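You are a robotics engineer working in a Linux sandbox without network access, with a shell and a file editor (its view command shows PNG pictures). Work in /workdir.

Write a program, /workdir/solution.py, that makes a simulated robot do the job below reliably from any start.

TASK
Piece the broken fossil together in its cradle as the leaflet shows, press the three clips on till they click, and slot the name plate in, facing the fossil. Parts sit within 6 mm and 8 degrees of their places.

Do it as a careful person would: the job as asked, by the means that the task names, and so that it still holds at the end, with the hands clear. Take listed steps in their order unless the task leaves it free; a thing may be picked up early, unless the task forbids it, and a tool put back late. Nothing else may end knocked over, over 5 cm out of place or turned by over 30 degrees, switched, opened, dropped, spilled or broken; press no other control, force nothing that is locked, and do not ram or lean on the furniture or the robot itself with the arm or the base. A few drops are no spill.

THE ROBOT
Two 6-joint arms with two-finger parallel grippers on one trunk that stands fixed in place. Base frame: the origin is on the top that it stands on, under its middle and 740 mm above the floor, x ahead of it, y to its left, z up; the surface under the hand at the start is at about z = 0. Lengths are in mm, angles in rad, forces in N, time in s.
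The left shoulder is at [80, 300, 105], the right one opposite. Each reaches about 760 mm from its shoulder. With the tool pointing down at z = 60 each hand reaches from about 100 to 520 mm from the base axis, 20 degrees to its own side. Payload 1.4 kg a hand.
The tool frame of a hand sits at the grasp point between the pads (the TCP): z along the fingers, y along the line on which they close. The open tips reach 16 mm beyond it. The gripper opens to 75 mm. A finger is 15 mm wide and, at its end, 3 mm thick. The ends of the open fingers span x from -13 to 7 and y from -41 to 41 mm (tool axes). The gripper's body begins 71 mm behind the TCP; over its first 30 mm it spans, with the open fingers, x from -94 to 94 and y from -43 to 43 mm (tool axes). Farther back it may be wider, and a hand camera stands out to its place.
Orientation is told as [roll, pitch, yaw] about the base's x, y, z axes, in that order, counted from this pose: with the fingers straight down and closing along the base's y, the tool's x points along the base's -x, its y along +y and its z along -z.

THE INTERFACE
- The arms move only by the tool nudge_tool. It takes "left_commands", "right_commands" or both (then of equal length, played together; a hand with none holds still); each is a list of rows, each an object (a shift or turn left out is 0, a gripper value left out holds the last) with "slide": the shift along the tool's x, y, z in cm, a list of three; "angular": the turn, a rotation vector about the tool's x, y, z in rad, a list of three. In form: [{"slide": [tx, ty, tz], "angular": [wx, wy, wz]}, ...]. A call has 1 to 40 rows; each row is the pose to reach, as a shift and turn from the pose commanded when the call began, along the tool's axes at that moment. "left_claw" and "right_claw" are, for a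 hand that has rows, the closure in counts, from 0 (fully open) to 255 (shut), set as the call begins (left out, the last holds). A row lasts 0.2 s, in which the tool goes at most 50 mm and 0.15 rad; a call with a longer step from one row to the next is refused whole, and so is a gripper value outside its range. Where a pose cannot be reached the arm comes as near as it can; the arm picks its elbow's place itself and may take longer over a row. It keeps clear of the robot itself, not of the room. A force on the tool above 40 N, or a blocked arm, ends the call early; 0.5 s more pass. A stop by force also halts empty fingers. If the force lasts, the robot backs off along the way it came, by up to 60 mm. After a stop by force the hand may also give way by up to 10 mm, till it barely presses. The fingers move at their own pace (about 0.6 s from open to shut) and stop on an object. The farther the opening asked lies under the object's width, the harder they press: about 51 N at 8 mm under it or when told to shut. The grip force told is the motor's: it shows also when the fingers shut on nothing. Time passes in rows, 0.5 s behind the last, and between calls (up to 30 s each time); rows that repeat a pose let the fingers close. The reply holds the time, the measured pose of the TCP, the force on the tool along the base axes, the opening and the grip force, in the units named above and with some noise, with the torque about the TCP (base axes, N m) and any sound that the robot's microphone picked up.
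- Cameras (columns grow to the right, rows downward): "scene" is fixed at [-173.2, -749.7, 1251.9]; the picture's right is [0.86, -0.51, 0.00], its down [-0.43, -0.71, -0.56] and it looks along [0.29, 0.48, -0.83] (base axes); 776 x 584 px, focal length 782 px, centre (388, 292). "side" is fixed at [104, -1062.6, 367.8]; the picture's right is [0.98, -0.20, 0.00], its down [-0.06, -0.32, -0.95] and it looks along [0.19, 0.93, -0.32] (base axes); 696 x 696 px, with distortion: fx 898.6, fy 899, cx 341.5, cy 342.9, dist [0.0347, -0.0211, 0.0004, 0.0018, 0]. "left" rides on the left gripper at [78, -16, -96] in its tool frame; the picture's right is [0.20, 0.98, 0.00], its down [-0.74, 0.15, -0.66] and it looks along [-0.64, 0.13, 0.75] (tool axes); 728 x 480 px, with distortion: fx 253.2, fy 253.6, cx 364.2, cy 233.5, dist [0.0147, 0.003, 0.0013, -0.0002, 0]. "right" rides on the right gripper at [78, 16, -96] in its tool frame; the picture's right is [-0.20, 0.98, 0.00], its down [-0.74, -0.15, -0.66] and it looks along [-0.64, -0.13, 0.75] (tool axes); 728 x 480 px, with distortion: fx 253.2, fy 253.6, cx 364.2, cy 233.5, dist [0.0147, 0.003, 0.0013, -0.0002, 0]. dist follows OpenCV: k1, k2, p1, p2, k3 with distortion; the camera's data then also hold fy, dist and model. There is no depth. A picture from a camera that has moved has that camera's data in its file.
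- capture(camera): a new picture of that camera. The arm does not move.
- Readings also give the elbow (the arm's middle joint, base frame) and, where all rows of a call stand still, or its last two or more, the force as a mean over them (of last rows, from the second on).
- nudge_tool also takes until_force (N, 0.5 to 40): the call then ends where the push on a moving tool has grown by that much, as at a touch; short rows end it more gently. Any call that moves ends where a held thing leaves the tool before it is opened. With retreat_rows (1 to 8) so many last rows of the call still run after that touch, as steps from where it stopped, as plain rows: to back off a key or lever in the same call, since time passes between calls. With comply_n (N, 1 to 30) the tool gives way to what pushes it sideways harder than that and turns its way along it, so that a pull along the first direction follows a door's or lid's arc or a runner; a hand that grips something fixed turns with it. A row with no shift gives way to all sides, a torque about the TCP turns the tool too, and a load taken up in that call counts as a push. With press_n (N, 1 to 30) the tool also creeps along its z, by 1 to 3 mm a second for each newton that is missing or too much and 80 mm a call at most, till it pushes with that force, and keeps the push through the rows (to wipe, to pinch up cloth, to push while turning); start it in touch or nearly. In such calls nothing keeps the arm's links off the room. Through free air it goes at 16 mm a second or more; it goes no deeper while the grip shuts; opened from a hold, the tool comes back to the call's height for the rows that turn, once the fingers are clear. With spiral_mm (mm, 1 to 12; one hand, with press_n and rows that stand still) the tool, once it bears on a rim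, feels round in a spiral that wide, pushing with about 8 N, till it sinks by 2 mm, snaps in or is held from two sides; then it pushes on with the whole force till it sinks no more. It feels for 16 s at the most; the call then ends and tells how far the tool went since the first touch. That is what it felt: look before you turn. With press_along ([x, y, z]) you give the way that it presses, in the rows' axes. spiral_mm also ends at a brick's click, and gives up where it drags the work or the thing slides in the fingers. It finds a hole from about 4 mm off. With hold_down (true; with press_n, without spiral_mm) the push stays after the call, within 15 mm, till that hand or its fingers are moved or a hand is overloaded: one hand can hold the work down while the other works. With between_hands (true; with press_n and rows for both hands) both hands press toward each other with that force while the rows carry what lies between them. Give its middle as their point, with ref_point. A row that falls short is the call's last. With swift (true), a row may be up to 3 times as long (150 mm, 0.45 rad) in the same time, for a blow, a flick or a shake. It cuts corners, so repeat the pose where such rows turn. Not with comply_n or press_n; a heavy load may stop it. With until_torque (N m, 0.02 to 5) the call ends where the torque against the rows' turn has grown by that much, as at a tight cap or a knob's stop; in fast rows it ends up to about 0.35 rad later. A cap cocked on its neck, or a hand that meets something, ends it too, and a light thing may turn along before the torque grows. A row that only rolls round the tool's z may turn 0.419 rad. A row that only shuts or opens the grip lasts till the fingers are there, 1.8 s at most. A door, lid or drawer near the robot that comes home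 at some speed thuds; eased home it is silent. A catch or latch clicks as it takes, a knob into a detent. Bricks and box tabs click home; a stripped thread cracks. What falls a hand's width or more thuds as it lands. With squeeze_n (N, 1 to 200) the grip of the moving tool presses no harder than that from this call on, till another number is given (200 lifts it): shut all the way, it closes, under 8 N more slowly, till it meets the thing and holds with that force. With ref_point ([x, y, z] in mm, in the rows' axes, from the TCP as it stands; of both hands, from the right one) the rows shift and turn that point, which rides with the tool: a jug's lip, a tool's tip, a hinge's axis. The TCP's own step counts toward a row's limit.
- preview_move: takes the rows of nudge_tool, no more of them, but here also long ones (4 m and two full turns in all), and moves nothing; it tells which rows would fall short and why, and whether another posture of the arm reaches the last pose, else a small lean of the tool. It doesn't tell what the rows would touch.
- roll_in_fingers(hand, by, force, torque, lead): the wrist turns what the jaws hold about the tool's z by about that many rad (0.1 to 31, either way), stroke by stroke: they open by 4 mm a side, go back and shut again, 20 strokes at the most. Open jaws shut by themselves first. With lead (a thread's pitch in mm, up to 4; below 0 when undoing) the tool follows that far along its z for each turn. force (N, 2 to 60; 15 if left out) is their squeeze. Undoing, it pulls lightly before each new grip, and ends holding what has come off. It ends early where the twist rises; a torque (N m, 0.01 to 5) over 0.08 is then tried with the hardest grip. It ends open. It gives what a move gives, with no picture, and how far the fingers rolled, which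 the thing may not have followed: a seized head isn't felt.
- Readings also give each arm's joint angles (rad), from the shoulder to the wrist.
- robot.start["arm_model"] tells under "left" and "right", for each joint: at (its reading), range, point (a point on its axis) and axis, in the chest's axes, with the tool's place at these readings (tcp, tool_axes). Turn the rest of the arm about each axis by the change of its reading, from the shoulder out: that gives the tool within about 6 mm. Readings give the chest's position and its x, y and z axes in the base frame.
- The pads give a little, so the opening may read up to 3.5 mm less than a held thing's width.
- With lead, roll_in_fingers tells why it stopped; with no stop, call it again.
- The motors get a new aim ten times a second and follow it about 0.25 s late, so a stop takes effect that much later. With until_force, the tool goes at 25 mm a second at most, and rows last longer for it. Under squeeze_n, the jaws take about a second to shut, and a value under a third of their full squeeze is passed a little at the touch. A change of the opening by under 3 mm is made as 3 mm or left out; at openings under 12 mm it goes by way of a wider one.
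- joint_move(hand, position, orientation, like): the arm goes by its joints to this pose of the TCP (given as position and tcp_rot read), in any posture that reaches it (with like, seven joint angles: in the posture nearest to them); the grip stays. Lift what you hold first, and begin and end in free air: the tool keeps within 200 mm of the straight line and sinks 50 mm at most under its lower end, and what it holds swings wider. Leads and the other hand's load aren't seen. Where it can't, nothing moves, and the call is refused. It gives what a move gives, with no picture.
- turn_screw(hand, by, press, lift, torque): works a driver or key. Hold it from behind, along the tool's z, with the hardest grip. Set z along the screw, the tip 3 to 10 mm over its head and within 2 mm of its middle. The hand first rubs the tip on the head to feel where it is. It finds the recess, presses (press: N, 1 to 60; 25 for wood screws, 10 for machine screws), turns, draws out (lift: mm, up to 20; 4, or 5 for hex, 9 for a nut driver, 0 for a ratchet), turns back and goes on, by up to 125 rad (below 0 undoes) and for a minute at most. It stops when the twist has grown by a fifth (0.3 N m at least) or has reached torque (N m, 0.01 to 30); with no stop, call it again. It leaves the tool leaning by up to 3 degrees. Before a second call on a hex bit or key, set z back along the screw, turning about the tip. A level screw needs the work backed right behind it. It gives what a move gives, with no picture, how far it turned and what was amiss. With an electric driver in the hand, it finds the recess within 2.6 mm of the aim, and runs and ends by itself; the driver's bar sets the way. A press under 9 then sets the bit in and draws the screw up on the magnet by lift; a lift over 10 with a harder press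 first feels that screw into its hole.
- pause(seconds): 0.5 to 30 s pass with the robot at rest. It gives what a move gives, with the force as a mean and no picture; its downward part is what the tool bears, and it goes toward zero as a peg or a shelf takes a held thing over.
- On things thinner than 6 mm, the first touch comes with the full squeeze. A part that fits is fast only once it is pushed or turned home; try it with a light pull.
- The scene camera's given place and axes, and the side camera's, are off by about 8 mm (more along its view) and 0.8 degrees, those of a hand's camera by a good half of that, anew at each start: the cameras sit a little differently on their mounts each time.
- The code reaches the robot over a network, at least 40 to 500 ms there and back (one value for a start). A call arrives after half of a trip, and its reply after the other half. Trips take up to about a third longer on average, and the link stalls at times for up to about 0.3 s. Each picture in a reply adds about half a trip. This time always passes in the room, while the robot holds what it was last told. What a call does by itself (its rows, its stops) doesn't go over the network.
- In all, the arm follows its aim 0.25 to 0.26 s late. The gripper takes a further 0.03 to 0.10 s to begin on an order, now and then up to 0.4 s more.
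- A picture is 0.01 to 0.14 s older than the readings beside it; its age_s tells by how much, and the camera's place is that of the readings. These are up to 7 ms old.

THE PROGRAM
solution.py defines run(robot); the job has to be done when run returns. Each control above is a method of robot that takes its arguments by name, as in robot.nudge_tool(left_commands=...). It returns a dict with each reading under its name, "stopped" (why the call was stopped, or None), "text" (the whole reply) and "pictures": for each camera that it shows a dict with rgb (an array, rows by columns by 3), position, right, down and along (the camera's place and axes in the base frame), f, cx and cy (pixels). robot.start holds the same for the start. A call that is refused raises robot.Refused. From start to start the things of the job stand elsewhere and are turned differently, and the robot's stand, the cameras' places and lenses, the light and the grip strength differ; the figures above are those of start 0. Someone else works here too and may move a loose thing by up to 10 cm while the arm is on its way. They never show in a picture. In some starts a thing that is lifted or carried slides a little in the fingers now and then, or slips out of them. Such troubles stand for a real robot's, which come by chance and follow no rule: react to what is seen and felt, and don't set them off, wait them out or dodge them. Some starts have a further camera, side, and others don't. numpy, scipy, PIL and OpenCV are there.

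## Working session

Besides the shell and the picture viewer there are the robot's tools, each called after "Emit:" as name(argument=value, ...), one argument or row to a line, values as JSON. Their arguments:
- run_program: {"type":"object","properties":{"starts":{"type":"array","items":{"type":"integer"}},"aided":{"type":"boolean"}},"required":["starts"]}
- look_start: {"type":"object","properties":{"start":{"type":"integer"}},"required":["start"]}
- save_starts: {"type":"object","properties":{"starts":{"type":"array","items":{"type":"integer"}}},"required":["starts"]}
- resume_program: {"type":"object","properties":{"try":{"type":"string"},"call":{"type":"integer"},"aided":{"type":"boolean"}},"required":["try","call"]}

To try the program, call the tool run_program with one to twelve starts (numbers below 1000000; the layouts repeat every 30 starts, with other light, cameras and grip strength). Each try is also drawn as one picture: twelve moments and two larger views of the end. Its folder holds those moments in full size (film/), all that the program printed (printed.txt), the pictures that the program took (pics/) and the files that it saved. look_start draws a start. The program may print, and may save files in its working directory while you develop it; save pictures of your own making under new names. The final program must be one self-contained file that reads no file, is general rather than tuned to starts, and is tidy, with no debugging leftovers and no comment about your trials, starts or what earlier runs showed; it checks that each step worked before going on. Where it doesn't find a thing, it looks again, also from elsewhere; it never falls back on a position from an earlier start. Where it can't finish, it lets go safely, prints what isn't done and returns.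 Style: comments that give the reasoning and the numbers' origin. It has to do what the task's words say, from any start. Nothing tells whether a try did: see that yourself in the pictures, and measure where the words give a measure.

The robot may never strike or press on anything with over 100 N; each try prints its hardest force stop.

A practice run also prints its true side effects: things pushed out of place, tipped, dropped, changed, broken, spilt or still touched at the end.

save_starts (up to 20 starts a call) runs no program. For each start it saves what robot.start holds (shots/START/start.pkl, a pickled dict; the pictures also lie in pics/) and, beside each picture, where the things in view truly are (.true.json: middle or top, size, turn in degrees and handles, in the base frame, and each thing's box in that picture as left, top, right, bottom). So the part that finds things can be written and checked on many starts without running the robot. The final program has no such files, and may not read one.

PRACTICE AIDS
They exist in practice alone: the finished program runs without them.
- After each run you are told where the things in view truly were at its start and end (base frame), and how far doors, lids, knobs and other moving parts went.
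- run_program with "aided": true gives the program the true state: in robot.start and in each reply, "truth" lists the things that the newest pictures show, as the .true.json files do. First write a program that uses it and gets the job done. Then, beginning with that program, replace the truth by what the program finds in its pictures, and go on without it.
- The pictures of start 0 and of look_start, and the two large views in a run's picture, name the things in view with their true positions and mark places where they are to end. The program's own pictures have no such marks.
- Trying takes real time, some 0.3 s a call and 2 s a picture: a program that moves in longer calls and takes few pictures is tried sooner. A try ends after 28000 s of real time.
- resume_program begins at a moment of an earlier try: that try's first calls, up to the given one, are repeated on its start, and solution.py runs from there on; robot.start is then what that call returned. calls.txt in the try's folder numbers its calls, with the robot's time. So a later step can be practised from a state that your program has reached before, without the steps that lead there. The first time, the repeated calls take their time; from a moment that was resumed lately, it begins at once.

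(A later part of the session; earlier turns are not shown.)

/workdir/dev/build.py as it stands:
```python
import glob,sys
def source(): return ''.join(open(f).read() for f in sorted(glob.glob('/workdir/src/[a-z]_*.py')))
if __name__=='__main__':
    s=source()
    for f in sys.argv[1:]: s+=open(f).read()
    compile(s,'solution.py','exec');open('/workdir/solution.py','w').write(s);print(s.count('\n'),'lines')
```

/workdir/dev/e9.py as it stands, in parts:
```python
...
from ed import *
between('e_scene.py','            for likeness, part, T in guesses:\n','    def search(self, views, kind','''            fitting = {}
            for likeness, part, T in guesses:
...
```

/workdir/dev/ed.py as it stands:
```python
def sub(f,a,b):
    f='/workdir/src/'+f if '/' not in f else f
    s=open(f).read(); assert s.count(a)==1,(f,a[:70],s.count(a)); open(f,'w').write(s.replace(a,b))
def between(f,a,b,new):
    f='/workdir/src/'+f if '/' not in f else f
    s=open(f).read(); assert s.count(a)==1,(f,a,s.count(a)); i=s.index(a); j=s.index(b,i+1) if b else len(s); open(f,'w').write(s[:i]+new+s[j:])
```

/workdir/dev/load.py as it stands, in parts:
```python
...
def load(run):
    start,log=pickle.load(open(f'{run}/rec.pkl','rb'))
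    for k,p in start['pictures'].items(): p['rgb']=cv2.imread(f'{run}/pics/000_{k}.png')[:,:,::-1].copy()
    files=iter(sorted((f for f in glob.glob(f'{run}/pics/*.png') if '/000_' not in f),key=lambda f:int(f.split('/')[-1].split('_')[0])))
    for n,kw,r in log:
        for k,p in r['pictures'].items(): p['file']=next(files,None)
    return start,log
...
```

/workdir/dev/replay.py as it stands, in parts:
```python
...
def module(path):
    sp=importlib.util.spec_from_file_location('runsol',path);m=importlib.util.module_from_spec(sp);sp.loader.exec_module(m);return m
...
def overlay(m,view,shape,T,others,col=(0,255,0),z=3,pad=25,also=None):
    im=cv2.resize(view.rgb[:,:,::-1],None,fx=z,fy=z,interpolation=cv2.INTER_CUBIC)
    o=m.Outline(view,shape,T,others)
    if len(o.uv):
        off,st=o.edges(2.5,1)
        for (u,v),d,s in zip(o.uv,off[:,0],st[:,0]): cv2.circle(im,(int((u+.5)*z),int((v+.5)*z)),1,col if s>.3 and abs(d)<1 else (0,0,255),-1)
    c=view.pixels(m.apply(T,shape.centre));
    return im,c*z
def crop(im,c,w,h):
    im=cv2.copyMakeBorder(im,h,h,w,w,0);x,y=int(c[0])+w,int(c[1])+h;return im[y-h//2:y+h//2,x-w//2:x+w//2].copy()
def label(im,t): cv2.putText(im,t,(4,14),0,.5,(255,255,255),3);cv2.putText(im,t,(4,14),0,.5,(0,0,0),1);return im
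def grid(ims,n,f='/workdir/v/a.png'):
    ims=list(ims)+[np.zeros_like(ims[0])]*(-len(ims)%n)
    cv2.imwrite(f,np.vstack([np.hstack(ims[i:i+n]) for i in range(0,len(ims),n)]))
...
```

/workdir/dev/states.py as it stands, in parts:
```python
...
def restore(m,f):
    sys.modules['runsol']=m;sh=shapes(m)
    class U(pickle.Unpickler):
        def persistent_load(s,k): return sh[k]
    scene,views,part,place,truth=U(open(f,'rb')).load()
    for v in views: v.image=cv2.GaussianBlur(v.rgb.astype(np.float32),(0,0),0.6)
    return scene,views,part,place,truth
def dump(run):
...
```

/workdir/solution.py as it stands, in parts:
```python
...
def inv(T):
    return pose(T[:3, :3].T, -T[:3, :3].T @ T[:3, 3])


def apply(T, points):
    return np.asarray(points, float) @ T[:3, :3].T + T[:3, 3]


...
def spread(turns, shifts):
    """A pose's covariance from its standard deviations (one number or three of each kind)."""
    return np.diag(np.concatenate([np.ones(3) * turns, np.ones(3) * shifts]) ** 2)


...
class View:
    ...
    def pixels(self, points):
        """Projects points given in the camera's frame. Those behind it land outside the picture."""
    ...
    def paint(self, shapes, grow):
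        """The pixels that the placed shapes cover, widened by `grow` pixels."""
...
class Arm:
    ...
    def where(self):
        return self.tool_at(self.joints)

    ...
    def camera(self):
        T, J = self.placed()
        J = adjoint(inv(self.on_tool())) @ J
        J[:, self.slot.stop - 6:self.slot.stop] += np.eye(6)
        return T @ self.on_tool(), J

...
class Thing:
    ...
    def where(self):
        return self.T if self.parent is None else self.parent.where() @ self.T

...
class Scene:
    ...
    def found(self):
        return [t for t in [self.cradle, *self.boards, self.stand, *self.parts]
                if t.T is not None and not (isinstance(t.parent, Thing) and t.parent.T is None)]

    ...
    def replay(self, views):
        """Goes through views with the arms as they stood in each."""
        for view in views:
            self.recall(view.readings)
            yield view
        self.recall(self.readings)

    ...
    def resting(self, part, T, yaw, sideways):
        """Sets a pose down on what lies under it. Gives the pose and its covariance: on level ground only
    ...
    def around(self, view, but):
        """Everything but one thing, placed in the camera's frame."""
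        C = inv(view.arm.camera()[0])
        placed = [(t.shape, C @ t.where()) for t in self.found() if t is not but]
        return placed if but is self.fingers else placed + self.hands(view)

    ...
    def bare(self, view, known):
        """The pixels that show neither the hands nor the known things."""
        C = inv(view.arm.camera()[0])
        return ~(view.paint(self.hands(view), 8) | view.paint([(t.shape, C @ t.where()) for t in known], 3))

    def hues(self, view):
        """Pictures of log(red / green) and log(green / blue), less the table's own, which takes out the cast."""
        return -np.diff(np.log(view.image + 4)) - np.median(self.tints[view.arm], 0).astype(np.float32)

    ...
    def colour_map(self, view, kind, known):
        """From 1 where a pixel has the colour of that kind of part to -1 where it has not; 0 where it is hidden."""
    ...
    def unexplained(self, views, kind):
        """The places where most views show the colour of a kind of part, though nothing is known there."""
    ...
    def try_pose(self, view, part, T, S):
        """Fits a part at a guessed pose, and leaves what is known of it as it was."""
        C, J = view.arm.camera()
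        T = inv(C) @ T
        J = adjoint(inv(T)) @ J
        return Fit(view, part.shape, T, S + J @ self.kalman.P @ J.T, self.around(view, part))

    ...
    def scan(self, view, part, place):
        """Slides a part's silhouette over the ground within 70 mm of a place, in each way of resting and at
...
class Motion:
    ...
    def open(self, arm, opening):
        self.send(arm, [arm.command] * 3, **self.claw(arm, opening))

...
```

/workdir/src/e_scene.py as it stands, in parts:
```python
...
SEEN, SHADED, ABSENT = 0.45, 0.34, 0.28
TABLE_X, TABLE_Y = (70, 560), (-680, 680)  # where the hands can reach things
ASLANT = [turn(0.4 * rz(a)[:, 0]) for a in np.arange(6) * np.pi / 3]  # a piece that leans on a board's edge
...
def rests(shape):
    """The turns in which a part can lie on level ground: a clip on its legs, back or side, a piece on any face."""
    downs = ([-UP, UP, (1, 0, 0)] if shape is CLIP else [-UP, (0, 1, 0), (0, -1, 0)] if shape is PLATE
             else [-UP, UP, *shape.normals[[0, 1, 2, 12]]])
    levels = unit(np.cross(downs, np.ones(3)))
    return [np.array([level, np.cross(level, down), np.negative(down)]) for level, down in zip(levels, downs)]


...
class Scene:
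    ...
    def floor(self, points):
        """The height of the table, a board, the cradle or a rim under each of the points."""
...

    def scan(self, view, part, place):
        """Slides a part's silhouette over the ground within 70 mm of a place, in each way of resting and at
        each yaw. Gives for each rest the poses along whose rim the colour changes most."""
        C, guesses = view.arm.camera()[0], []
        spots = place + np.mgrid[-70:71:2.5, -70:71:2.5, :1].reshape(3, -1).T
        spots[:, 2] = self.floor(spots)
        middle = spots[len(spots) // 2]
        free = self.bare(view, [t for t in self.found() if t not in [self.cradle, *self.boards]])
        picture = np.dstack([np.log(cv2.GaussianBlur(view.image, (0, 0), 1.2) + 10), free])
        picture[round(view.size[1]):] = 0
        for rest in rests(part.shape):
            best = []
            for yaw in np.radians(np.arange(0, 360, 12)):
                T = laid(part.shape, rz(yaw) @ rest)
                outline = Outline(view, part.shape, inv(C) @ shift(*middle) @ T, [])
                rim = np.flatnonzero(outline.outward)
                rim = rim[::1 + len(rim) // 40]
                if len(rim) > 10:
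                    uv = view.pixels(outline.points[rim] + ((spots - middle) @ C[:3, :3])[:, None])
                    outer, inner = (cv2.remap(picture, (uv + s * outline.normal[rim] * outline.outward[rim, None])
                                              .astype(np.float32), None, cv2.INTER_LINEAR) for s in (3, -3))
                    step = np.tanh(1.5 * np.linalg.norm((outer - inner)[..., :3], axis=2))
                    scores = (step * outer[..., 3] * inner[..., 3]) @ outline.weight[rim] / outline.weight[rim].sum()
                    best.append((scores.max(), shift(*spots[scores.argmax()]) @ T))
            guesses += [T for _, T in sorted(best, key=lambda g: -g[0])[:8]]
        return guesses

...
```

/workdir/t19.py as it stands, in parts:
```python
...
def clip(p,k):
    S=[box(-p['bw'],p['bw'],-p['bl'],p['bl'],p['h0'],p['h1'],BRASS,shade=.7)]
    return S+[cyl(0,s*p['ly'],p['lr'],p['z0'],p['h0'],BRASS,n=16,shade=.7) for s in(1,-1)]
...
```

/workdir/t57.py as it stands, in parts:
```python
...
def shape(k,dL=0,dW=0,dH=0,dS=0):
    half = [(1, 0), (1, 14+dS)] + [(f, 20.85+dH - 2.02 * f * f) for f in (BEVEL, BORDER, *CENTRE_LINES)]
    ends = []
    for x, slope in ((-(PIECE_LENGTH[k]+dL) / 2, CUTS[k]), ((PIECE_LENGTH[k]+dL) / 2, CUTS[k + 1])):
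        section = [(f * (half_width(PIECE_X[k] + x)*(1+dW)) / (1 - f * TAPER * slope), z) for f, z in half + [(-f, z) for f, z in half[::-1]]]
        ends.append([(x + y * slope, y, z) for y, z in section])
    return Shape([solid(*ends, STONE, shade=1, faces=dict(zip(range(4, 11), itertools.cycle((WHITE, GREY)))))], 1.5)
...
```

```bash
cd /workdir && sleep 560; cat dump.log | tail -8; ls states | wc -l; cat dev/trace.py | head -80
```

```text
runs/019_start55 done
runs/020_start26 done
runs/020_start14 done
runs/020_start29 done
runs/020_start28 done
runs/020_start51 done
runs/020_start50 done
runs/020_start55 done
71


def _instrument(rec, echo=False):
    import time, builtins
    out = []
    f = lambda v, p=1: '[' + ' '.join('%.*f' % (p, x) for x in np.ravel(v)) + ']'
    def say(*a):
        line = '%3d ' % len(rec.log) + ' '.join(map(str, a)); out.append(line)
        if echo: builtins.print(line)
    globals()['print'] = lambda *a: (say('PRINT', *a), None if echo else builtins.print(len(rec.log), *a))
    def six(x): return f(np.degrees(x[:3])) + f(x[3:])
    def wrap(cls, name, before=None, after=None):
        if not hasattr(cls, name): return
        old = getattr(cls, name)
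        def new(self, *a, **k):
            c = before(self, *a, **k) if before else None
            r = old(self, *a, **k)
            if after: after(self, c, r, *a, **k)
            return r
        setattr(cls, name, new)
    def inventory(job, *_):
        for t in [job.scene.cradle, *job.scene.boards, *job.scene.parts]:
            say('  ', t.name, 'MISSING' if t.T is None else f(t.middle(), 0) + ' yaw %.0f tilt %.0f' % (np.degrees(math.atan2(t.where()[1, 0], t.where()[0, 0])), np.degrees(math.acos(min(1, t.where()[2, 2])))))
    wrap(Job, 'survey', after=inventory)
    wrap(Job, 'run', after=lambda j, *_: [say('END', p.name, p.done, six(j.offset(p, j.places[p])) if p.T is not None and j.scene.cradle.T is not None else None) for p in j.places] + [say('CPU', time.process_time())])
    now = {}
    def adv(j, p):
        if now.get('part') is not p: say('==== INSTALL', p.name, 't=%.0f' % next((r['time_s'] for n, k, r in rec.log[::-1] if 'time_s' in r), 0))
        now['part'] = p
    wrap(Job, 'advance', adv)
    wrap(Job, 'inspect', lambda j, p: say('==== INSPECT', len(p)))
    wrap(Job, 'search_at', lambda j, p, pl: say('SEARCH AT', f(pl, 0)), lambda j, c, r, p, pl: say('  FOUND', None if p.T is None else f(p.middle(), 0) + ' up ' + f(p.where()[2, :3], 2) + ' x ' + f(p.where()[:3, 0], 2)))
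    wrap(Scene, 'search_fallen', lambda s, *a: time.process_time(), lambda s, c, r, *a: say('  FALLEN cpu %.0f' % (time.process_time() - c)))
    wrap(Job, 'find', lambda j, t, *a: say('FIND', t.name))
    wrap(Planner, 'next_step', None, lambda p, c, r, *a: say('STEP', r and (r.kind, r.hold.arm.name, '%.1f' % r.cost, f(r.hold.grip.G[:3, 2], 2), f(r.hold.grip.G[:3, 3]), f(r.T[:3, 3], 0), 'tilt %.0f' % np.degrees(math.acos(min(1, r.T[2, 2]))), 'daring', p.daring)))
    for n in ('pick', 'set_down', 'pass_over', 'insert', 'press_on', 'put_aside'):
        wrap(Job, n, lambda j, p, *a, n=n: say(n.upper(), p.name))
    wrap(Job, 'grasp', lambda j, arm, p, g: change(p.where() @ g.G, arm.where()), lambda j, c, r, arm, p, g: say('  grasp off', six(c), 'width %.1f of %.1f' % (arm.opening, g.width)))
    wrap(Job, 'watch', None, lambda j, c, r, p: say('  OFFSET', six(j.offset(p, j.places[p]))))
    wrap(Job, 'is_home', None, lambda j, c, r, p: say('  HOME', p.name, r, six(j.offset(p, j.places[p]))))
    last = {}
    wrap(Scene, 'fit', None, lambda s, c, r, v, t, *a: last.setdefault('fits', []).append(r))
    def b(s, v, t, *a):
        last['fits'] = []; return s.in_camera(v, t)[0], t.T
    def a(s, c, r, v, t, *x):
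        if len(rec.log) > 36 and t.kind != 'fingers':
            say('    see', t.name[:8], r, ' '.join('%.2f' % q.quality for q in last['fits']), 'L%d' % last['fits'][0].length, six(change(c[0], s.in_camera(v, t)[0])) if r else '', ('inhand ' + six(change(c[1], t.T))) if r and isinstance(t.parent, Arm) else '')
    wrap(Scene, 'follow', b, a); wrap(Scene, 'confirm', b, a)
    wrap(Scene, 'shows', b, lambda s, c, r, v, t: say('    shows', t.name[:8], r, '%.2f' % last['fits'][0].quality, 'L%d' % last['fits'][0].length, six(change(c[0], last['fits'][0].T))))
    wrap(Job, 'seat', None, lambda j, c, r, *a: say('  SEAT', r))
    def sent(m, c, r, arm, postures, **k):
        r = rec.log[-1][2]
        extra = [l for l in r['text'].split('\n') if not l.startswith(('left_', 'right_', 'chest', 'taken time', 'time_s', 'left joints', 'right joints'))]
        if extra: say('    TEXT', extra)
    wrap(Motion, 'send', None, sent)
    wrap(Motion, 'settle', None, lambda m, c, r, arm, a, *x, **k: say('    settle miss', f(arm.where()[:3, 3] - arm.tool_at(a)[:3, 3]), f((arm.joints - a) * 1e3, 0)))
    wrap(Motion, 'press', None, lambda m, c, r, arm, a, pt, F, *x: say('    press', f(F), 'miss', f(arm.where()[:3, 3] - arm.tool_at(a)[:3, 3]), f(np.degrees(change(arm.tool_at(a), arm.where())[:3])), 'F', f(rec.log[-1][2][arm.name + '_contact_force']), 'spare %.2f' % spare_travel(arm.command)))
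    wrap(Job, 'enter', lambda j, p, pl, *a: last.update(enter=(j, p, pl), n=0), lambda j, c, r, p, pl, *a: (say('  ENTERED', p.kind, last['n']), last.pop('enter')))
    def hop(m, c, r, arm, ps, *a, **k):
        if 'enter' in last and len(ps) == 4 and last['enter'][1].T is not None:
            j, p, pl = last['enter']; last['n'] += 1; say('    hop', six(j.offset(p, pl)), 'F', f(rec.log[-1][2][arm.name + '_contact_force']))
    wrap(Motion, 'move', None, hop)
    wrap(Job, 'lay_in', None, lambda j, c, r, p, pl: say('    laid', six(j.offset(p, pl))))
    def slid(m, c, r, arm, ps, *a, **k):
        p = m.scene.held(arm)
        if a == (3,) and p is not None: say('    slide', f((inv(m.scene.cradle.T) @ p.where())[:3, 3] - (PIECE_X[m.scene.pieces.index(p)], TROUGH_Y, DECK + .3)))
    wrap(Motion, 'move', None, slid)
    wrap(Planner, 'route', None, lambda p, c, r, *a: len(r) > 1 and say('    via', len(r) - 1))
    return out
```

```bash
cd /workdir && cat > t72.py <<'EOF'
import sys,glob,pickle
sys.path[:0]=['/workdir/dev','/workdir']
from states import *
m=module('solution.py')
f=sys.argv[1]
scene,views,part,place,truth=restore(m,f)
print(part.name,place,len(views))
for t in truth[:30]: print(t)
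EOF
OMP_NUM_THREADS=1 python t72.py states/017_start19_226.pkl | cut -c1-260 | head -20; cat t65.py | head -30
```

```text
piece 7 from the wide end [397.9  151.31  10.  ] 3
{'name': 'fossil cradle', 'centre': [285.0, -98.0, 18.0], 'size': [316.0, 132.0, 35.0], 'yaw': -13.0, 'tilt': 0, 'foot_top_z': [0.0, 35.0]}
{'name': 'fossil piece', 'centre': [339.0, 111.0, 20.0], 'size': [38.0, 26.0, 22.0], 'yaw': -76.0, 'tilt': 0, 'foot_top_z': [9.0, 31.0]}
{'name': 'fossil piece', 'centre': [230.0, -420.0, 20.0], 'size': [37.0, 28.0, 22.0], 'yaw': 135.0, 'tilt': 0, 'foot_top_z': [9.0, 31.0]}
{'name': 'fossil piece', 'centre': [427.0, 205.0, 24.0], 'size': [40.0, 31.0, 22.0], 'yaw': 7.0, 'tilt': 90, 'foot_top_z': [0.0, 48.0]}
{'name': 'fossil piece', 'centre': [255.0, -99.0, 37.0], 'size': [36.0, 34.0, 22.0], 'yaw': -13.0, 'tilt': 0, 'foot_top_z': [26.0, 48.0]}
{'name': 'fossil piece', 'centre': [283.0, -106.0, 37.0], 'size': [44.0, 37.0, 22.0], 'yaw': -14.0, 'tilt': 0, 'foot_top_z': [26.0, 48.0]}
{'name': 'fossil piece', 'centre': [316.0, -113.0, 37.0], 'size': [37.0, 40.0, 22.0], 'yaw': -13.0, 'tilt': 0, 'foot_top_z': [26.0, 48.0]}
{'name': 'fossil piece', 'centre': [346.0, -122.0, 37.0], 'size': [45.0, 43.0, 22.0], 'yaw': -13.0, 'tilt': 0, 'foot_top_z': [26.0, 48.0]}
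{'name': 'fossil piece', 'centre': [373.0, -126.0, 37.0], 'size': [37.0, 45.0, 22.0], 'yaw': -13.0, 'tilt': 0, 'foot_top_z': [26.0, 48.0]}
{'name': 'fossil piece', 'centre': [403.0, -134.0, 37.0], 'size': [34.0, 48.0, 22.0], 'yaw': -14.0, 'tilt': 0, 'foot_top_z': [26.0, 48.0]}
{'name': 'name plate', 'centre': [425.0, -485.0, 32.0], 'size': [70.0, 4.0, 46.0], 'yaw': -90.0, 'tilt': 0, 'foot_top_z': [9.0, 55.0]}
{'name': 'bridge clip', 'centre': [209.0, -496.0, 21.0], 'size': [11.0, 87.0, 32.0], 'yaw': -137.0, 'tilt': 7, 'foot_top_z': [0.0, 42.0]}
{'name': 'bridge clip', 'centre': [363.0, -504.0, 15.0], 'size': [11.0, 87.0, 32.0], 'yaw': -106.0, 'tilt': 90, 'foot_top_z': [9.0, 20.0]}
{'name': 'bridge clip', 'centre': [195.0, -300.0, 6.0], 'size': [11.0, 87.0, 32.0], 'yaw': 93.0, 'tilt': 90, 'foot_top_z': [0.0, 11.0]}
{'name': 'shard board', 'centre': [337.0, 163.0, 6.0], 'size': [220.0, 260.0, 12.0], 'yaw': -88.0, 'tilt': 0, 'foot_top_z': [0.0, 12.0]}
{'name': 'clip board', 'centre': [330.0, -435.0, 9.0], 'size': [220.0, 260.0, 18.0], 'yaw': -90.0, 'tilt': 0, 'foot_top_z': [0.0, 18.0]}
{'name': 'fossil cradle', 'centre': [285.0, -98.0, 18.0], 'size': [316.0, 132.0, 35.0], 'yaw': -13.0, 'tilt': 0, 'foot_top_z': [0.0, 35.0]}
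{'name': 'fossil piece', 'centre': [339.0, 111.0, 20.0], 'size': [38.0, 26.0, 22.0], 'yaw': -76.0, 'tilt': 0, 'foot_top_z': [9.0, 31.0]}
{'name': 'fossil piece', 'centre': [230.0, -420.0, 20.0], 'size': [37.0, 28.0, 22.0], 'yaw': 135.0, 'tilt': 0, 'foot_top_z': [9.0, 31.0]}
import sys; sys.path.insert(0,'/workdir/dev')
from load import *
run='runs/'+sys.argv[1]; a,b=int(sys.argv[2]),int(sys.argv[3]); pat=sys.argv[4]
start,log=load(run)
for i,(n,kw,r) in enumerate(log,1):
    if a<=i<=b and n=='capture' and 'truth' in r:
        tr=r['truth']; tr=tr['things'] if isinstance(tr,dict) else tr
        print(i,[(t['name'],np.round(t.get('centre',t.get('top')),1).tolist(),t.get('yaw'),t.get('tilt')) for t in tr if any(p in t['name'] for p in pat.split('|'))])
```

```bash
cd /workdir && mkdir -p fallen && cat > t72.py <<'EOF'
"""Stores the candidates of search_fallen for each dumped state."""
import sys,glob,pickle,time
sys.path[:0]=['/workdir/dev','/workdir']
from states import *
m=module('solution.py')
for f in sys.argv[1:]:
    self,views,part,place,truth=restore(m,f)
    t0=time.process_time()
    guesses, S = [], m.spread(0.04, 2)
    for view in self.replay(views):
        for T in self.scan(view, part, place):
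            fit = self.try_pose(view, part, *self.resting(part, T, 0.1, 2.5))
            guesses.append((fit.quality * (fit.length > 90), view.arm.camera()[0] @ fit.T))
    guesses = [T for quality, T in sorted(guesses, key=lambda g: -g[0])[:24] if quality > m.SHADED]
    fits = [[self.try_pose(view, part, T, S) for T in guesses] for view in self.replay(views)]
    pickle.dump((guesses,[[(q.quality,q.length,q.T) for q in row] for row in fits]),open('fallen/'+f.split('/')[-1],'wb'))
    print(f,len(guesses),'%.0f'%(time.process_time()-t0),flush=True)
EOF
ls states/*.pkl | OMP_NUM_THREADS=1 timeout 570 xargs -P2 -n6 python t72.py | tail -3; ls fallen | wc -l
```

```text
states/020_start51_681.pkl 21 6
states/020_start55_469.pkl 19 6
states/020_start51_327.pkl 24 11
71
```

```bash
cd /workdir && cat > t73.py <<'EOF'
"""Best candidate of each state: score, distance to the truth, colours inside."""
import sys,glob,pickle,time
sys.path[:0]=['/workdir/dev','/workdir']
from states import *
m=module('solution.py')
NAME={'piece':'fossil piece','clip':'bridge clip','plate':'name plate'}
def inside(self,view,part,T):
    mask=cv2.erode(view.paint([(part.shape,T)],0).astype(np.uint8),np.ones((3,3)))>0
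    mask&=self.bare(view,[t for t in self.found() if t in self.parts])
    mask[round(view.size[1]):]=False
    h=self.hues(view)[mask]
    return h
for f in sorted(glob.glob('states/*.pkl')):
    self,views,part,place,truth=restore(m,f)
    guesses,fits=pickle.load(open('fallen/'+f.split('/')[-1],'rb'))
    tr=np.array([t['centre'] for t in truth if t['name']==NAME[part.kind]]).reshape(-1,3)
    if not guesses: print(f[7:-4],part.kind,'no guesses'); continue
    lengths=np.array([[min(q[1],120) for q in row] for row in fits])
    scores=(lengths*[[q[0] for q in row] for row in fits]).sum(0)/np.maximum(lengths.sum(0),240)
    k=scores.argmax();mid=m.apply(guesses[k],part.shape.centre)
    d=np.linalg.norm(tr-mid,axis=1).min() if len(tr) else 999
    hs=np.vstack([inside(self,v,part,fits[i][k][2]) for i,v in enumerate(self.replay(views))])
    near=np.linalg.norm((tr-place)[:,:2],axis=1).min() if len(tr) else 999
    print('%-18s %-5s score %.2f off %4.0f (nearest truth to place %4.0f) n %5d  sum>.4: %.2f  brass: %.2f'%(f[7:-4],part.kind,scores[k],d,near,len(hs),(hs.sum(1)>.4).mean(),(hs[:,1]-hs[:,0]>.2).mean()), '<<<' if scores[k]>.45 and d>12 else '')
EOF
OMP_NUM_THREADS=1 python t73.py
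```

```text
017_start19_226    piece score 0.74 off    4 (nearest truth to place   61) n  3620  sum>.4: 0.00  brass: 0.00 
017_start24_156    piece score 0.47 off   13 (nearest truth to place   49) n  8071  sum>.4: 0.09  brass: 0.00 <<<
017_start24_166    piece score 0.53 off   10 (nearest truth to place    8) n  5770  sum>.4: 0.10  brass: 0.01 
017_start24_178    piece score 0.55 off   10 (nearest truth to place    9) n  5756  sum>.4: 0.11  brass: 0.01 
017_start24_209    piece score 0.62 off   14 (nearest truth to place   25) n  5113  sum>.4: 0.00  brass: 0.00 <<<
018_start39_348    clip  score 0.39 off  270 (nearest truth to place  210) n  4430  sum>.4: 0.37  brass: 0.00 
018_start40_277    piece score 0.84 off    4 (nearest truth to place   34) n  5889  sum>.4: 0.00  brass: 0.00 
018_start40_304    piece score 0.76 off    5 (nearest truth to place   14) n  4206  sum>.4: 0.00  brass: 0.00 
018_start40_387    piece score 0.70 off    3 (nearest truth to place   53) n  4008  sum>.4: 0.00  brass: 0.00 
018_start40_406    piece score 0.89 off    2 (nearest truth to place   61) n  2872  sum>.4: 0.00  brass: 0.00 
018_start40_430    piece score 0.75 off    2 (nearest truth to place   15) n  4583  sum>.4: 0.00  brass: 0.00 
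018_start40_454    piece score 0.81 off    2 (nearest truth to place    8) n  4732  sum>.4: 0.00  brass: 0.00 
018_start40_478    piece score 0.79 off    1 (nearest truth to place   12) n  4759  sum>.4: 0.00  brass: 0.00 
018_start40_504    piece score 0.80 off    1 (nearest truth to place    8) n  4764  sum>.4: 0.00  brass: 0.00 
019_start48_153    piece score 0.48 off    5 (nearest truth to place   60) n  4926  sum>.4: 0.00  brass: 0.00 
019_start48_510    plate score 0.91 off    3 (nearest truth to place   58) n  3825  sum>.4: 0.00  brass: 0.00 
019_start50_105    piece score 0.62 off    5 (nearest truth to place    6) n  6895  sum>.4: 0.00  brass: 0.00 
019_start50_145    piece score 0.64 off    4 (nearest truth to place    6) n  6936  sum>.4: 0.00  brass: 0.00 
019_start50_54     piece score 0.69 off   25 (nearest truth to place  113) n  4276  sum>.4: 0.00  brass: 0.00 <<<
019_start50_65     piece score 0.81 off    8 (nearest truth to place   14) n  9448  sum>.4: 0.00  brass: 0.00 
019_start50_92     piece score 0.65 off    8 (nearest truth to place   19) n  7325  sum>.4: 0.00  brass: 0.00 
019_start51_327    piece score 0.48 off   30 (nearest truth to place   33) n  4540  sum>.4: 1.00  brass: 0.00 <<<
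019_start51_353    piece score 0.49 off   69 (nearest truth to place   29) n  5458  sum>.4: 1.00  brass: 0.00 <<<
019_start52_160    piece score 0.60 off   28 (nearest truth to place   43) n  5007  sum>.4: 0.09  brass: 0.00 <<<
019_start52_178    piece score 0.72 off   30 (nearest truth to place   34) n  5066  sum>.4: 0.03  brass: 0.00 <<<
019_start52_186    piece score 0.71 off   27 (nearest truth to place   29) n  4534  sum>.4: 0.02  brass: 0.00 <<<
019_start52_192    piece score 0.71 off   29 (nearest truth to place   27) n  4360  sum>.4: 0.02  brass: 0.00 <<<
019_start52_574    plate score 0.98 off   14 (nearest truth to place   57) n  5743  sum>.4: 0.00  brass: 0.00 <<<
019_start53_487    plate score 0.98 off    7 (nearest truth to place   57) n 12337  sum>.4: 0.00  brass: 0.00 
019_start55_188    piece score 0.66 off    6 (nearest truth to place   62) n  5615  sum>.4: 0.00  brass: 0.00 
019_start55_412    clip  score 0.47 off    6 (nearest truth to place   14) n  2825  sum>.4: 0.97  brass: 0.75 
019_start55_422    clip  score 0.49 off   10 (nearest truth to place    4) n  2571  sum>.4: 0.99  brass: 0.78 
019_start55_989    plate score 0.90 off    9 (nearest truth to place   61) n  4511  sum>.4: 0.00  brass: 0.00 
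020_start14_125    piece score 0.55 off   11 (nearest truth to place   12) n  7090  sum>.4: 0.00  brass: 0.00 
020_start14_393    piece score 0.51 off   35 (nearest truth to place   15) n  5223  sum>.4: 1.00  brass: 0.00 <<<
020_start14_460    piece score 0.47 off    9 (nearest truth to place   14) n  4483  sum>.4: 0.07  brass: 0.00 
020_start14_52     piece score 0.48 off  161 (nearest truth to place  118) n  8372  sum>.4: 1.00  brass: 0.00 <<<
020_start14_62     piece score 0.43 off  164 (nearest truth to place  160) n 11327  sum>.4: 1.00  brass: 0.00 
020_start14_701    plate score 0.97 off   12 (nearest truth to place   39) n  6053  sum>.4: 0.00  brass: 0.00 <<<
020_start14_98     piece score 0.68 off   14 (nearest truth to place    9) n  9739  sum>.4: 0.00  brass: 0.00 <<<
020_start26_519    plate score 0.67 off  228 (nearest truth to place  179) n  4705  sum>.4: 0.85  brass: 0.01 <<<
020_start26_53     piece score 0.88 off    6 (nearest truth to place   22) n  6074  sum>.4: 0.00  brass: 0.00 
020_start26_531    plate score 0.55 off  229 (nearest truth to place  221) n  4092  sum>.4: 1.00  brass: 0.00 <<<
020_start26_543    plate score 0.54 off  229 (nearest truth to place  226) n  3915  sum>.4: 1.00  brass: 0.01 <<<
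020_start26_553    plate score 0.51 off  206 (nearest truth to place  225) n 13689  sum>.4: 1.00  brass: 0.00 <<<
020_start26_624    plate score 0.68 off  379 (nearest truth to place  361) n 17054  sum>.4: 0.24  brass: 0.00 <<<
020_start26_647    plate score 0.54 off  113 (nearest truth to place  127) n  2702  sum>.4: 0.72  brass: 0.00 <<<
020_start26_687    plate score 0.51 off  100 (nearest truth to place  108) n  3861  sum>.4: 0.39  brass: 0.00 <<<
020_start26_705    plate score 0.51 off  107 (nearest truth to place   97) n 10355  sum>.4: 0.55  brass: 0.13 <<<
020_start26_82     piece score 0.89 off   10 (nearest truth to place   13) n  6135  sum>.4: 0.00  brass: 0.00 
020_start26_90     piece score 0.89 off   10 (nearest truth to place    8) n  6089  sum>.4: 0.00  brass: 0.00 
020_start26_98     piece score 0.89 off   11 (nearest truth to place    5) n  6061  sum>.4: 0.00  brass: 0.00 
020_start28_238    piece score 0.94 off    7 (nearest truth to place   70) n  4475  sum>.4: 0.00  brass: 0.00 
020_start28_262    piece score 0.69 off    8 (nearest truth to place   13) n  5281  sum>.4: 0.00  brass: 0.00 
020_start28_354    piece score 0.68 off   18 (nearest truth to place   24) n  4094  sum>.4: 1.00  brass: 0.00 <<<
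020_start28_631    plate score 0.92 off   10 (nearest truth to place   68) n  5918  sum>.4: 0.00  brass: 0.00 
020_start29_268    piece score 0.59 off    4 (nearest truth to place   48) n  6642  sum>.4: 0.08  brass: 0.01 
020_start29_274    piece score 0.54 off   10 (nearest truth to place    4) n  5730  sum>.4: 0.05  brass: 0.00 
020_start29_280    piece score 0.53 off    9 (nearest truth to place    6) n  5408  sum>.4: 0.07  brass: 0.00 
020_start50_125    piece score 0.43 off  149 (nearest truth to place   92) n  4835  sum>.4: 1.00  brass: 0.01 
020_start50_133    piece score 0.69 off    7 (nearest truth to place   13) n 10032  sum>.4: 0.00  brass: 0.00 
020_start50_240    piece score 0.73 off   11 (nearest truth to place   54) n  7012  sum>.4: 0.00  brass: 0.00 
020_start50_265    piece score 0.78 off   11 (nearest truth to place   19) n  5631  sum>.4: 0.00  brass: 0.00 
020_start50_719    plate score 0.94 off   12 (nearest truth to place   76) n  4076  sum>.4: 0.00  brass: 0.00 
020_start50_84     piece score 0.44 off  140 (nearest truth to place  118) n  9359  sum>.4: 1.00  brass: 0.00 
020_start51_327    piece score 0.53 off   30 (nearest truth to place   33) n  4524  sum>.4: 1.00  brass: 0.00 <<<
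020_start51_335    piece score 0.55 off    8 (nearest truth to place   30) n  4892  sum>.4: 0.06  brass: 0.00 
020_start51_344    piece score 0.92 off   10 (nearest truth to place    5) n  4982  sum>.4: 0.02  brass: 0.00 
020_start51_373    piece score 0.71 off    8 (nearest truth to place   10) n  3988  sum>.4: 0.00  brass: 0.00 
020_start51_681    plate score 0.93 off   11 (nearest truth to place   72) n 13105  sum>.4: 0.00  brass: 0.00 
020_start55_469    plate score 0.92 off    7 (nearest truth to place   60) n  5410  sum>.4: 0.00  brass: 0.00 
```

```bash
cd /workdir && cat > t74.py <<'EOF'
import sys,glob,pickle,time
sys.path[:0]=['/workdir/dev','/workdir']
from states import *
m=module('solution.py')
ims=[]
for f in sys.argv[1:]:
    self,views,part,place,truth=restore(m,'states/'+f+'.pkl')
    known=[t for t in self.found() if t not in [self.cradle,*self.boards]]
    for v in list(self.replay(views))[:0]: pass
    for k,v in enumerate(self.replay(views)):
        if k>1: continue
        c=self.colour_map(v,part.kind,known)
        ims.append(label(v.rgb[:320,:,::-1].copy(),f)); ims.append(cv2.cvtColor(((c[:320]+1)*127).astype(np.uint8),cv2.COLOR_GRAY2BGR))
    print(f,place.round(),[p.round() for p in self.unexplained(views,part.kind)],[(t['centre'],t['tilt']) for t in truth if t['name']=='name plate'][:1])
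grid(ims,2)
EOF
OMP_NUM_THREADS=1 python t74.py 020_start26_519 020_start14_701
```

```text
020_start26_519 [282. -72.  10.] [array([451., -36.,  11.]), array([ 474., -265.,   11.]), array([ 480., -140.,   11.]), array([382., 135.,  11.])] [([455.0, -28.0, 2.0], 90)]
020_start14_701 [ 401. -269.   10.] [array([ 441., -281.,   11.]), array([ 566., -387.,   11.]), array([ 566., -118.,   11.]), array([ 427., -110.,   11.])] [([436.0, -287.0, 23.0], 0)]
```

View /workdir/v/a.png

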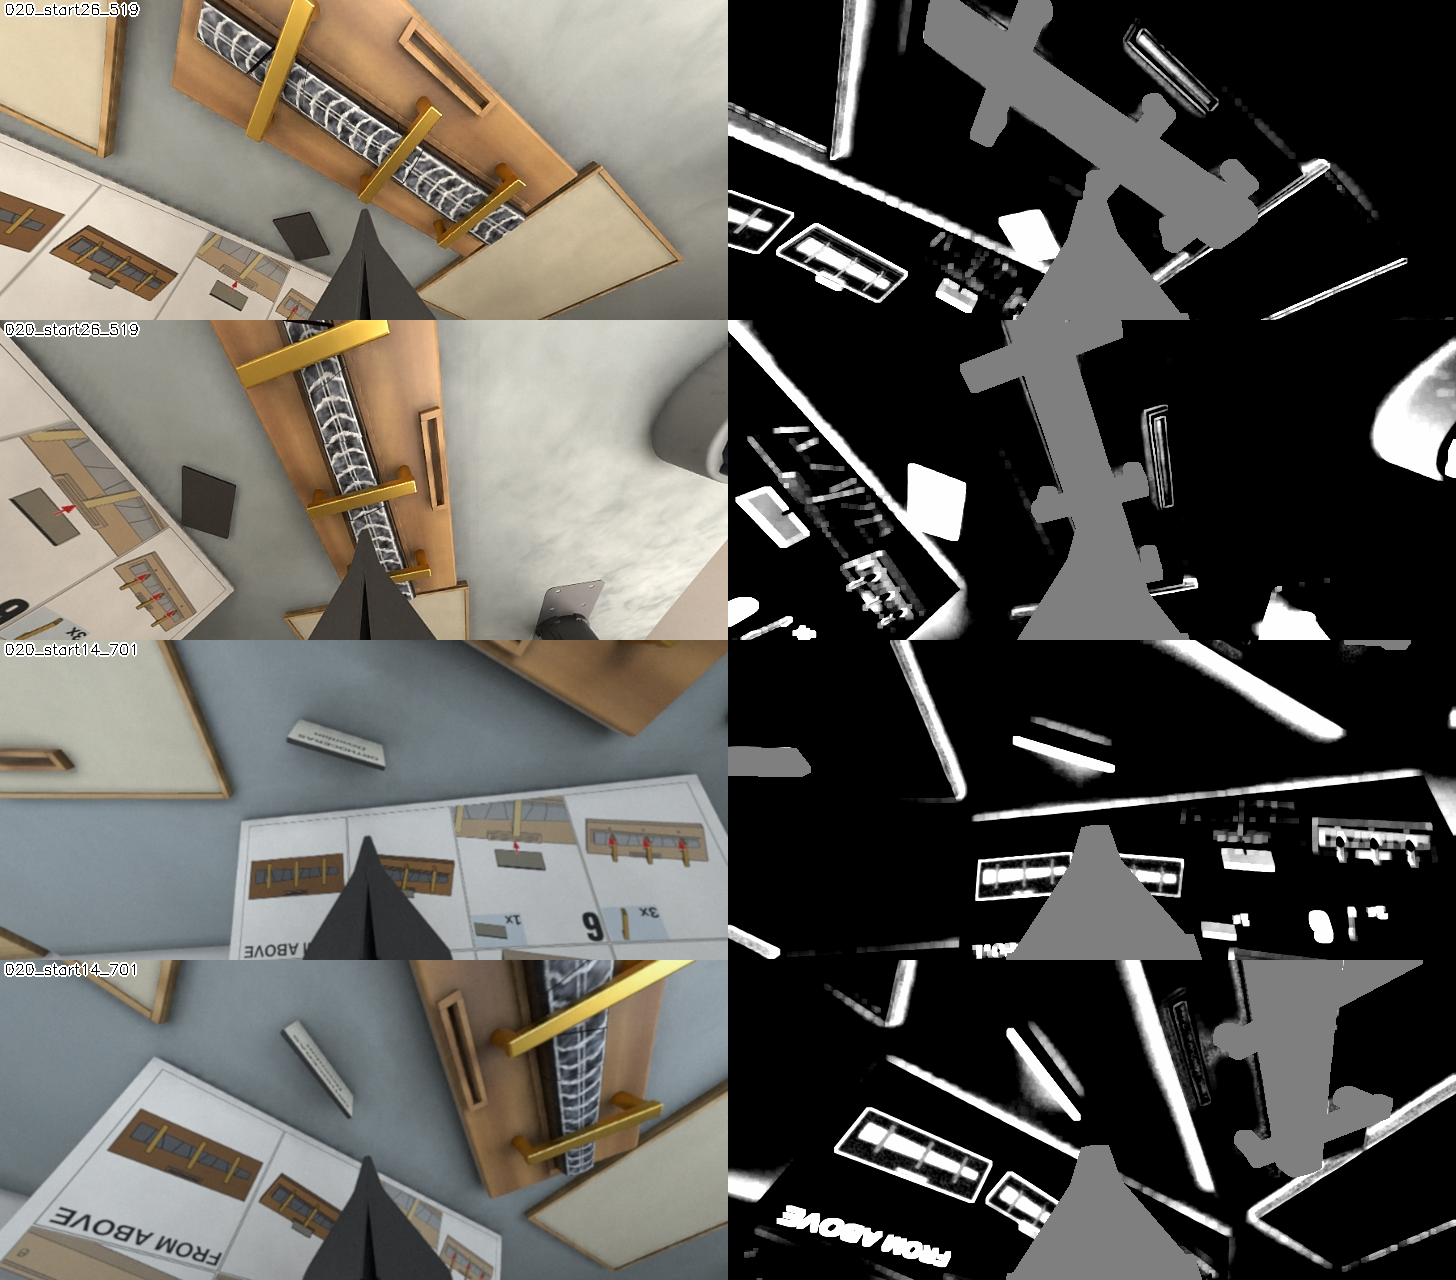

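```bash
cd /workdir && cat dev/ed.py && cat > dev/e11.py <<'EOF'
from ed import *
between('e_scene.py','    def scan(self, view, part, place):','        for rest in rests(part.shape):','''    def scan(self, view, part, place):
        """Slides a part's silhouette over the ground within 70 mm of a place, in each way of resting and at
        each yaw. Fits the poses along whose rim the colour changes most, and gives them with their quality."""
        C, guesses, hues = view.arm.camera()[0], [], self.hues(view)
        spots = place + np.mgrid[-70:71:2.5, -70:71:2.5, :1].reshape(3, -1).T
        spots[:, 2] = self.floor(spots)
        middle = spots[len(spots) // 2]
        free = self.bare(view, [t for t in self.found() if t not in [self.cradle, *self.boards]])
        free[round(view.size[1]):] = False
        # Edges of the cradle and the boards can add up to any outline, but wood has neither brass's hue nor grey.
        own = hues[..., 1] - hues[..., 0] > 0.14 if part.kind == "clip" else hues.sum(2) < 0.4
        picture = np.dstack([np.log(cv2.GaussianBlur(view.image, (0, 0), 1.2) + 10), free, free * (0.5 + 0.5 * own)])
''')
sub('e_scene.py','''scores = (step * outer[..., 3] * inner[..., 3]) @ outline''','''scores = (step * outer[..., 3] * inner[..., 4]) @ outline''')
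between('e_scene.py','            guesses += [T for _, T in sorted(best, key=lambda g: -g[0])[:8]]','        fits = [[self.try_pose','''            for _, T in sorted(best, key=lambda g: -g[0])[:8]:
                fit = self.try_pose(view, part, *self.resting(part, T, 0.1, 2.5))
                inside = own[view.paint([(part.shape, fit.T)], 0) & free]
                if fit.length > 90 and inside.sum() > OWN_HUE[part.kind] * len(inside):
                    guesses.append((fit.quality, C @ fit.T))
        return guesses

    def search_fallen(self, views, part, place):
        """Looks near a place for a part that may lie anyhow. Its faces look much alike, so a pose counts
        only if it fits in views from several sides."""
        guesses, S = [guess for view in self.replay(views) for guess in self.scan(view, part, place)], spread(0.04, 2)
        guesses = [T for quality, T in sorted(guesses, key=lambda g: -g[0])[:24] if quality > SHADED]
''')
sub('e_scene.py','''TABLE_X, TABLE_Y = ''','''OWN_HUE = {"piece": 0.7, "clip": 0.5, "plate": 0.8}  # the least share of a part that glare and reflections leave its hue
TABLE_X, TABLE_Y = ''')
EOF
cd dev && python e11.py; cd .. && sed -n '/def scan/,/def confirm/p' src/e_scene.py
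```

```text
def sub(f,a,b):
    f='/workdir/src/'+f if '/' not in f else f
    s=open(f).read(); assert s.count(a)==1,(f,a[:70],s.count(a)); open(f,'w').write(s.replace(a,b))
def between(f,a,b,new):
    f='/workdir/src/'+f if '/' not in f else f
    s=open(f).read(); assert s.count(a)==1,(f,a,s.count(a)); i=s.index(a); j=s.index(b,i+1) if b else len(s); open(f,'w').write(s[:i]+new+s[j:])
    def scan(self, view, part, place):
        """Slides a part's silhouette over the ground within 70 mm of a place, in each way of resting and at
        each yaw. Fits the poses along whose rim the colour changes most, and gives them with their quality."""
        C, guesses, hues = view.arm.camera()[0], [], self.hues(view)
        spots = place + np.mgrid[-70:71:2.5, -70:71:2.5, :1].reshape(3, -1).T
        spots[:, 2] = self.floor(spots)
        middle = spots[len(spots) // 2]
        free = self.bare(view, [t for t in self.found() if t not in [self.cradle, *self.boards]])
        free[round(view.size[1]):] = False
        # Edges of the cradle and the boards can add up to any outline, but wood has neither brass's hue nor grey.
        own = hues[..., 1] - hues[..., 0] > 0.14 if part.kind == "clip" else hues.sum(2) < 0.4
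        picture = np.dstack([np.log(cv2.GaussianBlur(view.image, (0, 0), 1.2) + 10), free, free * (0.5 + 0.5 * own)])
        for rest in rests(part.shape):
            best = []
            for yaw in np.radians(np.arange(0, 360, 12)):
                T = laid(part.shape, rz(yaw) @ rest)
                outline = Outline(view, part.shape, inv(C) @ shift(*middle) @ T, [])
                rim = np.flatnonzero(outline.outward)
                rim = rim[::1 + len(rim) // 40]
                if len(rim) > 10:
                    uv = view.pixels(outline.points[rim] + ((spots - middle) @ C[:3, :3])[:, None])
                    outer, inner = (cv2.remap(picture, (uv + s * outline.normal[rim] * outline.outward[rim, None])
                                              .astype(np.float32), None, cv2.INTER_LINEAR) for s in (3, -3))
                    step = np.tanh(1.5 * np.linalg.norm((outer - inner)[..., :3], axis=2))
                    scores = (step * outer[..., 3] * inner[..., 4]) @ outline.weight[rim] / outline.weight[rim].sum()
                    best.append((scores.max(), shift(*spots[scores.argmax()]) @ T))
            for _, T in sorted(best, key=lambda g: -g[0])[:8]:
                fit = self.try_pose(view, part, *self.resting(part, T, 0.1, 2.5))
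                inside = own[view.paint([(part.shape, fit.T)], 0) & free]
                if fit.length > 90 and inside.sum() > OWN_HUE[part.kind] * len(inside):
                    guesses.append((fit.quality, C @ fit.T))
        return guesses

    def search_fallen(self, views, part, place):
        """Looks near a place for a part that may lie anyhow. Its faces look much alike, so a pose counts
        only if it fits in views from several sides."""
        guesses, S = [guess for view in self.replay(views) for guess in self.scan(view, part, place)], spread(0.04, 2)
        guesses = [T for quality, T in sorted(guesses, key=lambda g: -g[0])[:24] if quality > SHADED]
        fits = [[self.try_pose(view, part, T, S) for T in guesses] for view in self.replay(views)]
        lengths = np.array([[min(fit.length, 120) for fit in row] for row in fits])
        scores = (lengths * [[fit.quality for fit in row] for row in fits]).sum(0) / np.maximum(lengths.sum(0), 240)
        if guesses and scores.max() > SEEN:
            T = guesses[scores.argmax()]
            # The plate's outline is the same upside down. It is taken to have fallen by the shorter turn.
            if part is self.plate and part.last_seen is not None:
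                flipped = T @ pose(ry(np.pi), 2 * PLATE.centre)
                T = min(T, flipped, key=lambda way: np.linalg.norm(change(part.last_seen, way)[:3]))
            part.put(T, S)
            self.calibrate((view, part) for view in views)

    def confirm(self, view, part):
```

```bash
cd /workdir && python dev/build.py && cat > t75.py <<'EOF'
"""Runs search_fallen on dumped states under the present code."""
import sys,glob,pickle,time
sys.path[:0]=['/workdir/dev','/workdir']
from states import *
m=module('solution.py')
NAME={'piece':'fossil piece','clip':'bridge clip','plate':'name plate'}
for f in sys.argv[1:]:
    self,views,part,place,truth=restore(m,f)
    tr=[t for t in truth if t['name']==NAME[part.kind]]
    P=np.array([t['centre'] for t in tr]).reshape(-1,3)
    self.search_fallen(views,part,place)
    near=np.linalg.norm((P-place)[:,:2],axis=1).min() if len(tr) else 999
    if part.T is None: print('%-18s %-5s none (nearest %d)'%(f[7:-4],part.kind,near),flush=True); continue
    d=np.linalg.norm(P-part.middle(),axis=1)
    print('%-18s %-5s off %3.0f tilt %3.0f true %3.0f (nearest %d)'%(f[7:-4],part.kind,d.min() if len(tr) else 999,np.degrees(np.arccos(part.where()[2,2].clip(-1,1))),tr[d.argmin()]['tilt'] if len(tr) else -1,near),'<<<' if not len(tr) or d.min()>15 else '',flush=True)
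EOF
ls states/*.pkl | OMP_NUM_THREADS=1 timeout 570 xargs -P2 -n6 python t75.py 2>&1 | sort
```

```text
2188 lines
017_start19_226    piece off   3 tilt  91 true  90 (nearest 61) 
017_start24_156    piece off  12 tilt  87 true  90 (nearest 48) 
017_start24_166    piece off   9 tilt  90 true  90 (nearest 7) 
017_start24_178    piece off  10 tilt  92 true  90 (nearest 9) 
017_start24_209    piece off  13 tilt  92 true  90 (nearest 24) 
018_start39_348    clip  none (nearest 209)
018_start40_277    piece off   5 tilt  97 true  90 (nearest 33) 
018_start40_304    piece off   5 tilt  85 true  90 (nearest 13) 
018_start40_387    piece off   1 tilt 177 true 180 (nearest 52) 
018_start40_406    piece off   1 tilt  89 true  90 (nearest 60) 
018_start40_430    piece off   2 tilt  87 true  90 (nearest 15) 
018_start40_454    piece off   1 tilt  84 true  90 (nearest 7) 
018_start40_478    piece off   1 tilt  89 true  90 (nearest 11) 
018_start40_504    piece off   1 tilt  89 true  90 (nearest 7) 
019_start48_153    piece off   5 tilt  94 true  90 (nearest 60) 
019_start48_510    plate off   4 tilt   0 true   0 (nearest 57) 
019_start50_105    piece off   6 tilt  93 true  90 (nearest 6) 
019_start50_145    piece off   5 tilt  93 true  90 (nearest 5) 
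019_start50_54     piece off  11 tilt 118 true 180 (nearest 112) 
019_start50_65     piece off   8 tilt 176 true 180 (nearest 14) 
019_start50_92     piece off   7 tilt  96 true  90 (nearest 18) 
019_start51_327    piece none (nearest 33)
019_start51_353    piece none (nearest 29)
019_start52_160    piece off  42 tilt  93 true  64 (nearest 42) <<<
019_start52_178    piece off  30 tilt  89 true  64 (nearest 33) <<<
019_start52_186    piece off  29 tilt  98 true  64 (nearest 29) <<<
019_start52_192    piece off  30 tilt  96 true  64 (nearest 26) <<<
019_start52_574    plate off  14 tilt   0 true   0 (nearest 57) 
019_start53_487    plate off   7 tilt  90 true  90 (nearest 56) 
019_start55_188    piece off   6 tilt  91 true  90 (nearest 61) 
019_start55_412    clip  off   9 tilt 174 true  34 (nearest 14) 
019_start55_422    clip  off  10 tilt 169 true  34 (nearest 3) 
019_start55_989    plate off   9 tilt   0 true   0 (nearest 61) 
020_start14_125    piece off  11 tilt  94 true  90 (nearest 11) 
020_start14_393    piece off  19 tilt  89 true  37 (nearest 15) <<<
020_start14_460    piece off   9 tilt 175 true  37 (nearest 13) 
020_start14_52     piece none (nearest 117)
020_start14_62     piece none (nearest 159)
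020_start14_701    plate off  12 tilt   1 true   0 (nearest 38) 
020_start14_98     piece off  14 tilt 176 true 180 (nearest 8) 
020_start26_519    plate none (nearest 178)
020_start26_53     piece off   5 tilt 176 true 180 (nearest 21) 
020_start26_531    plate none (nearest 221)
020_start26_543    plate none (nearest 225)
020_start26_553    plate none (nearest 225)
020_start26_624    plate off 380 tilt  91 true  90 (nearest 361) <<<
020_start26_647    plate none (nearest 126)
020_start26_687    plate none (nearest 108)
020_start26_705    plate none (nearest 97)
020_start26_82     piece off  12 tilt  89 true  90 (nearest 12) 
020_start26_90     piece off   8 tilt 102 true  90 (nearest 7) 
020_start26_98     piece off   9 tilt 101 true  90 (nearest 5) 
020_start28_238    piece off   7 tilt 175 true 180 (nearest 70) 
020_start28_262    piece off   8 tilt  91 true  90 (nearest 12) 
020_start28_354    piece none (nearest 24)
020_start28_631    plate off  10 tilt   0 true   0 (nearest 68) 
020_start29_268    piece off   4 tilt 167 true 143 (nearest 48) 
020_start29_274    piece off   6 tilt 172 true 143 (nearest 3) 
020_start29_280    piece off   5 tilt 171 true 143 (nearest 5) 
020_start50_125    piece none (nearest 92)
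020_start50_133    piece off  10 tilt 164 true 150 (nearest 13) 
020_start50_240    piece off  13 tilt 176 true 180 (nearest 53) 
020_start50_265    piece off  12 tilt  98 true  90 (nearest 18) 
020_start50_719    plate off  12 tilt   0 true   0 (nearest 76) 
020_start50_84     piece none (nearest 118)
020_start51_327    piece off   9 tilt 179 true 180 (nearest 33) 
020_start51_335    piece off   9 tilt 179 true 180 (nearest 30) 
020_start51_344    piece off  10 tilt 172 true 180 (nearest 5) 
020_start51_373    piece off   8 tilt  90 true  90 (nearest 10) 
020_start51_681    plate off  11 tilt  92 true  92 (nearest 71) 
020_start55_469    plate off   8 tilt   0 true   0 (nearest 60) 
```

```bash
cd /workdir && cat > t76.py <<'EOF'
import sys,glob,pickle,time
sys.path[:0]=['/workdir/dev','/workdir']
from states import *
m=module('solution.py')
ims=[]
for f in sys.argv[1:]:
    self,views,part,place,truth=restore(m,'states/'+f+'.pkl')
    self.search_fallen(views,part,place)
    for v in self.replay((views*3)[:3]):
        C=m.inv(v.arm.camera()[0]);z=2
        if part.T is not None: im,c=overlay(m,v,part.shape,C@part.where(),self.around(v,part),z=z)
        else: im=cv2.resize(v.rgb[:,:,::-1],None,fx=z,fy=z);c=v.pixels(m.apply(C,place))*z
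        ims.append(label(crop(im,c,480,300),f+' '+part.name[:8]))
grid(ims,3)
EOF
OMP_NUM_THREADS=1 python t76.py 020_start26_624 019_start51_327 020_start28_354 019_start52_160 020_start14_393
```

```text
(no output)
```

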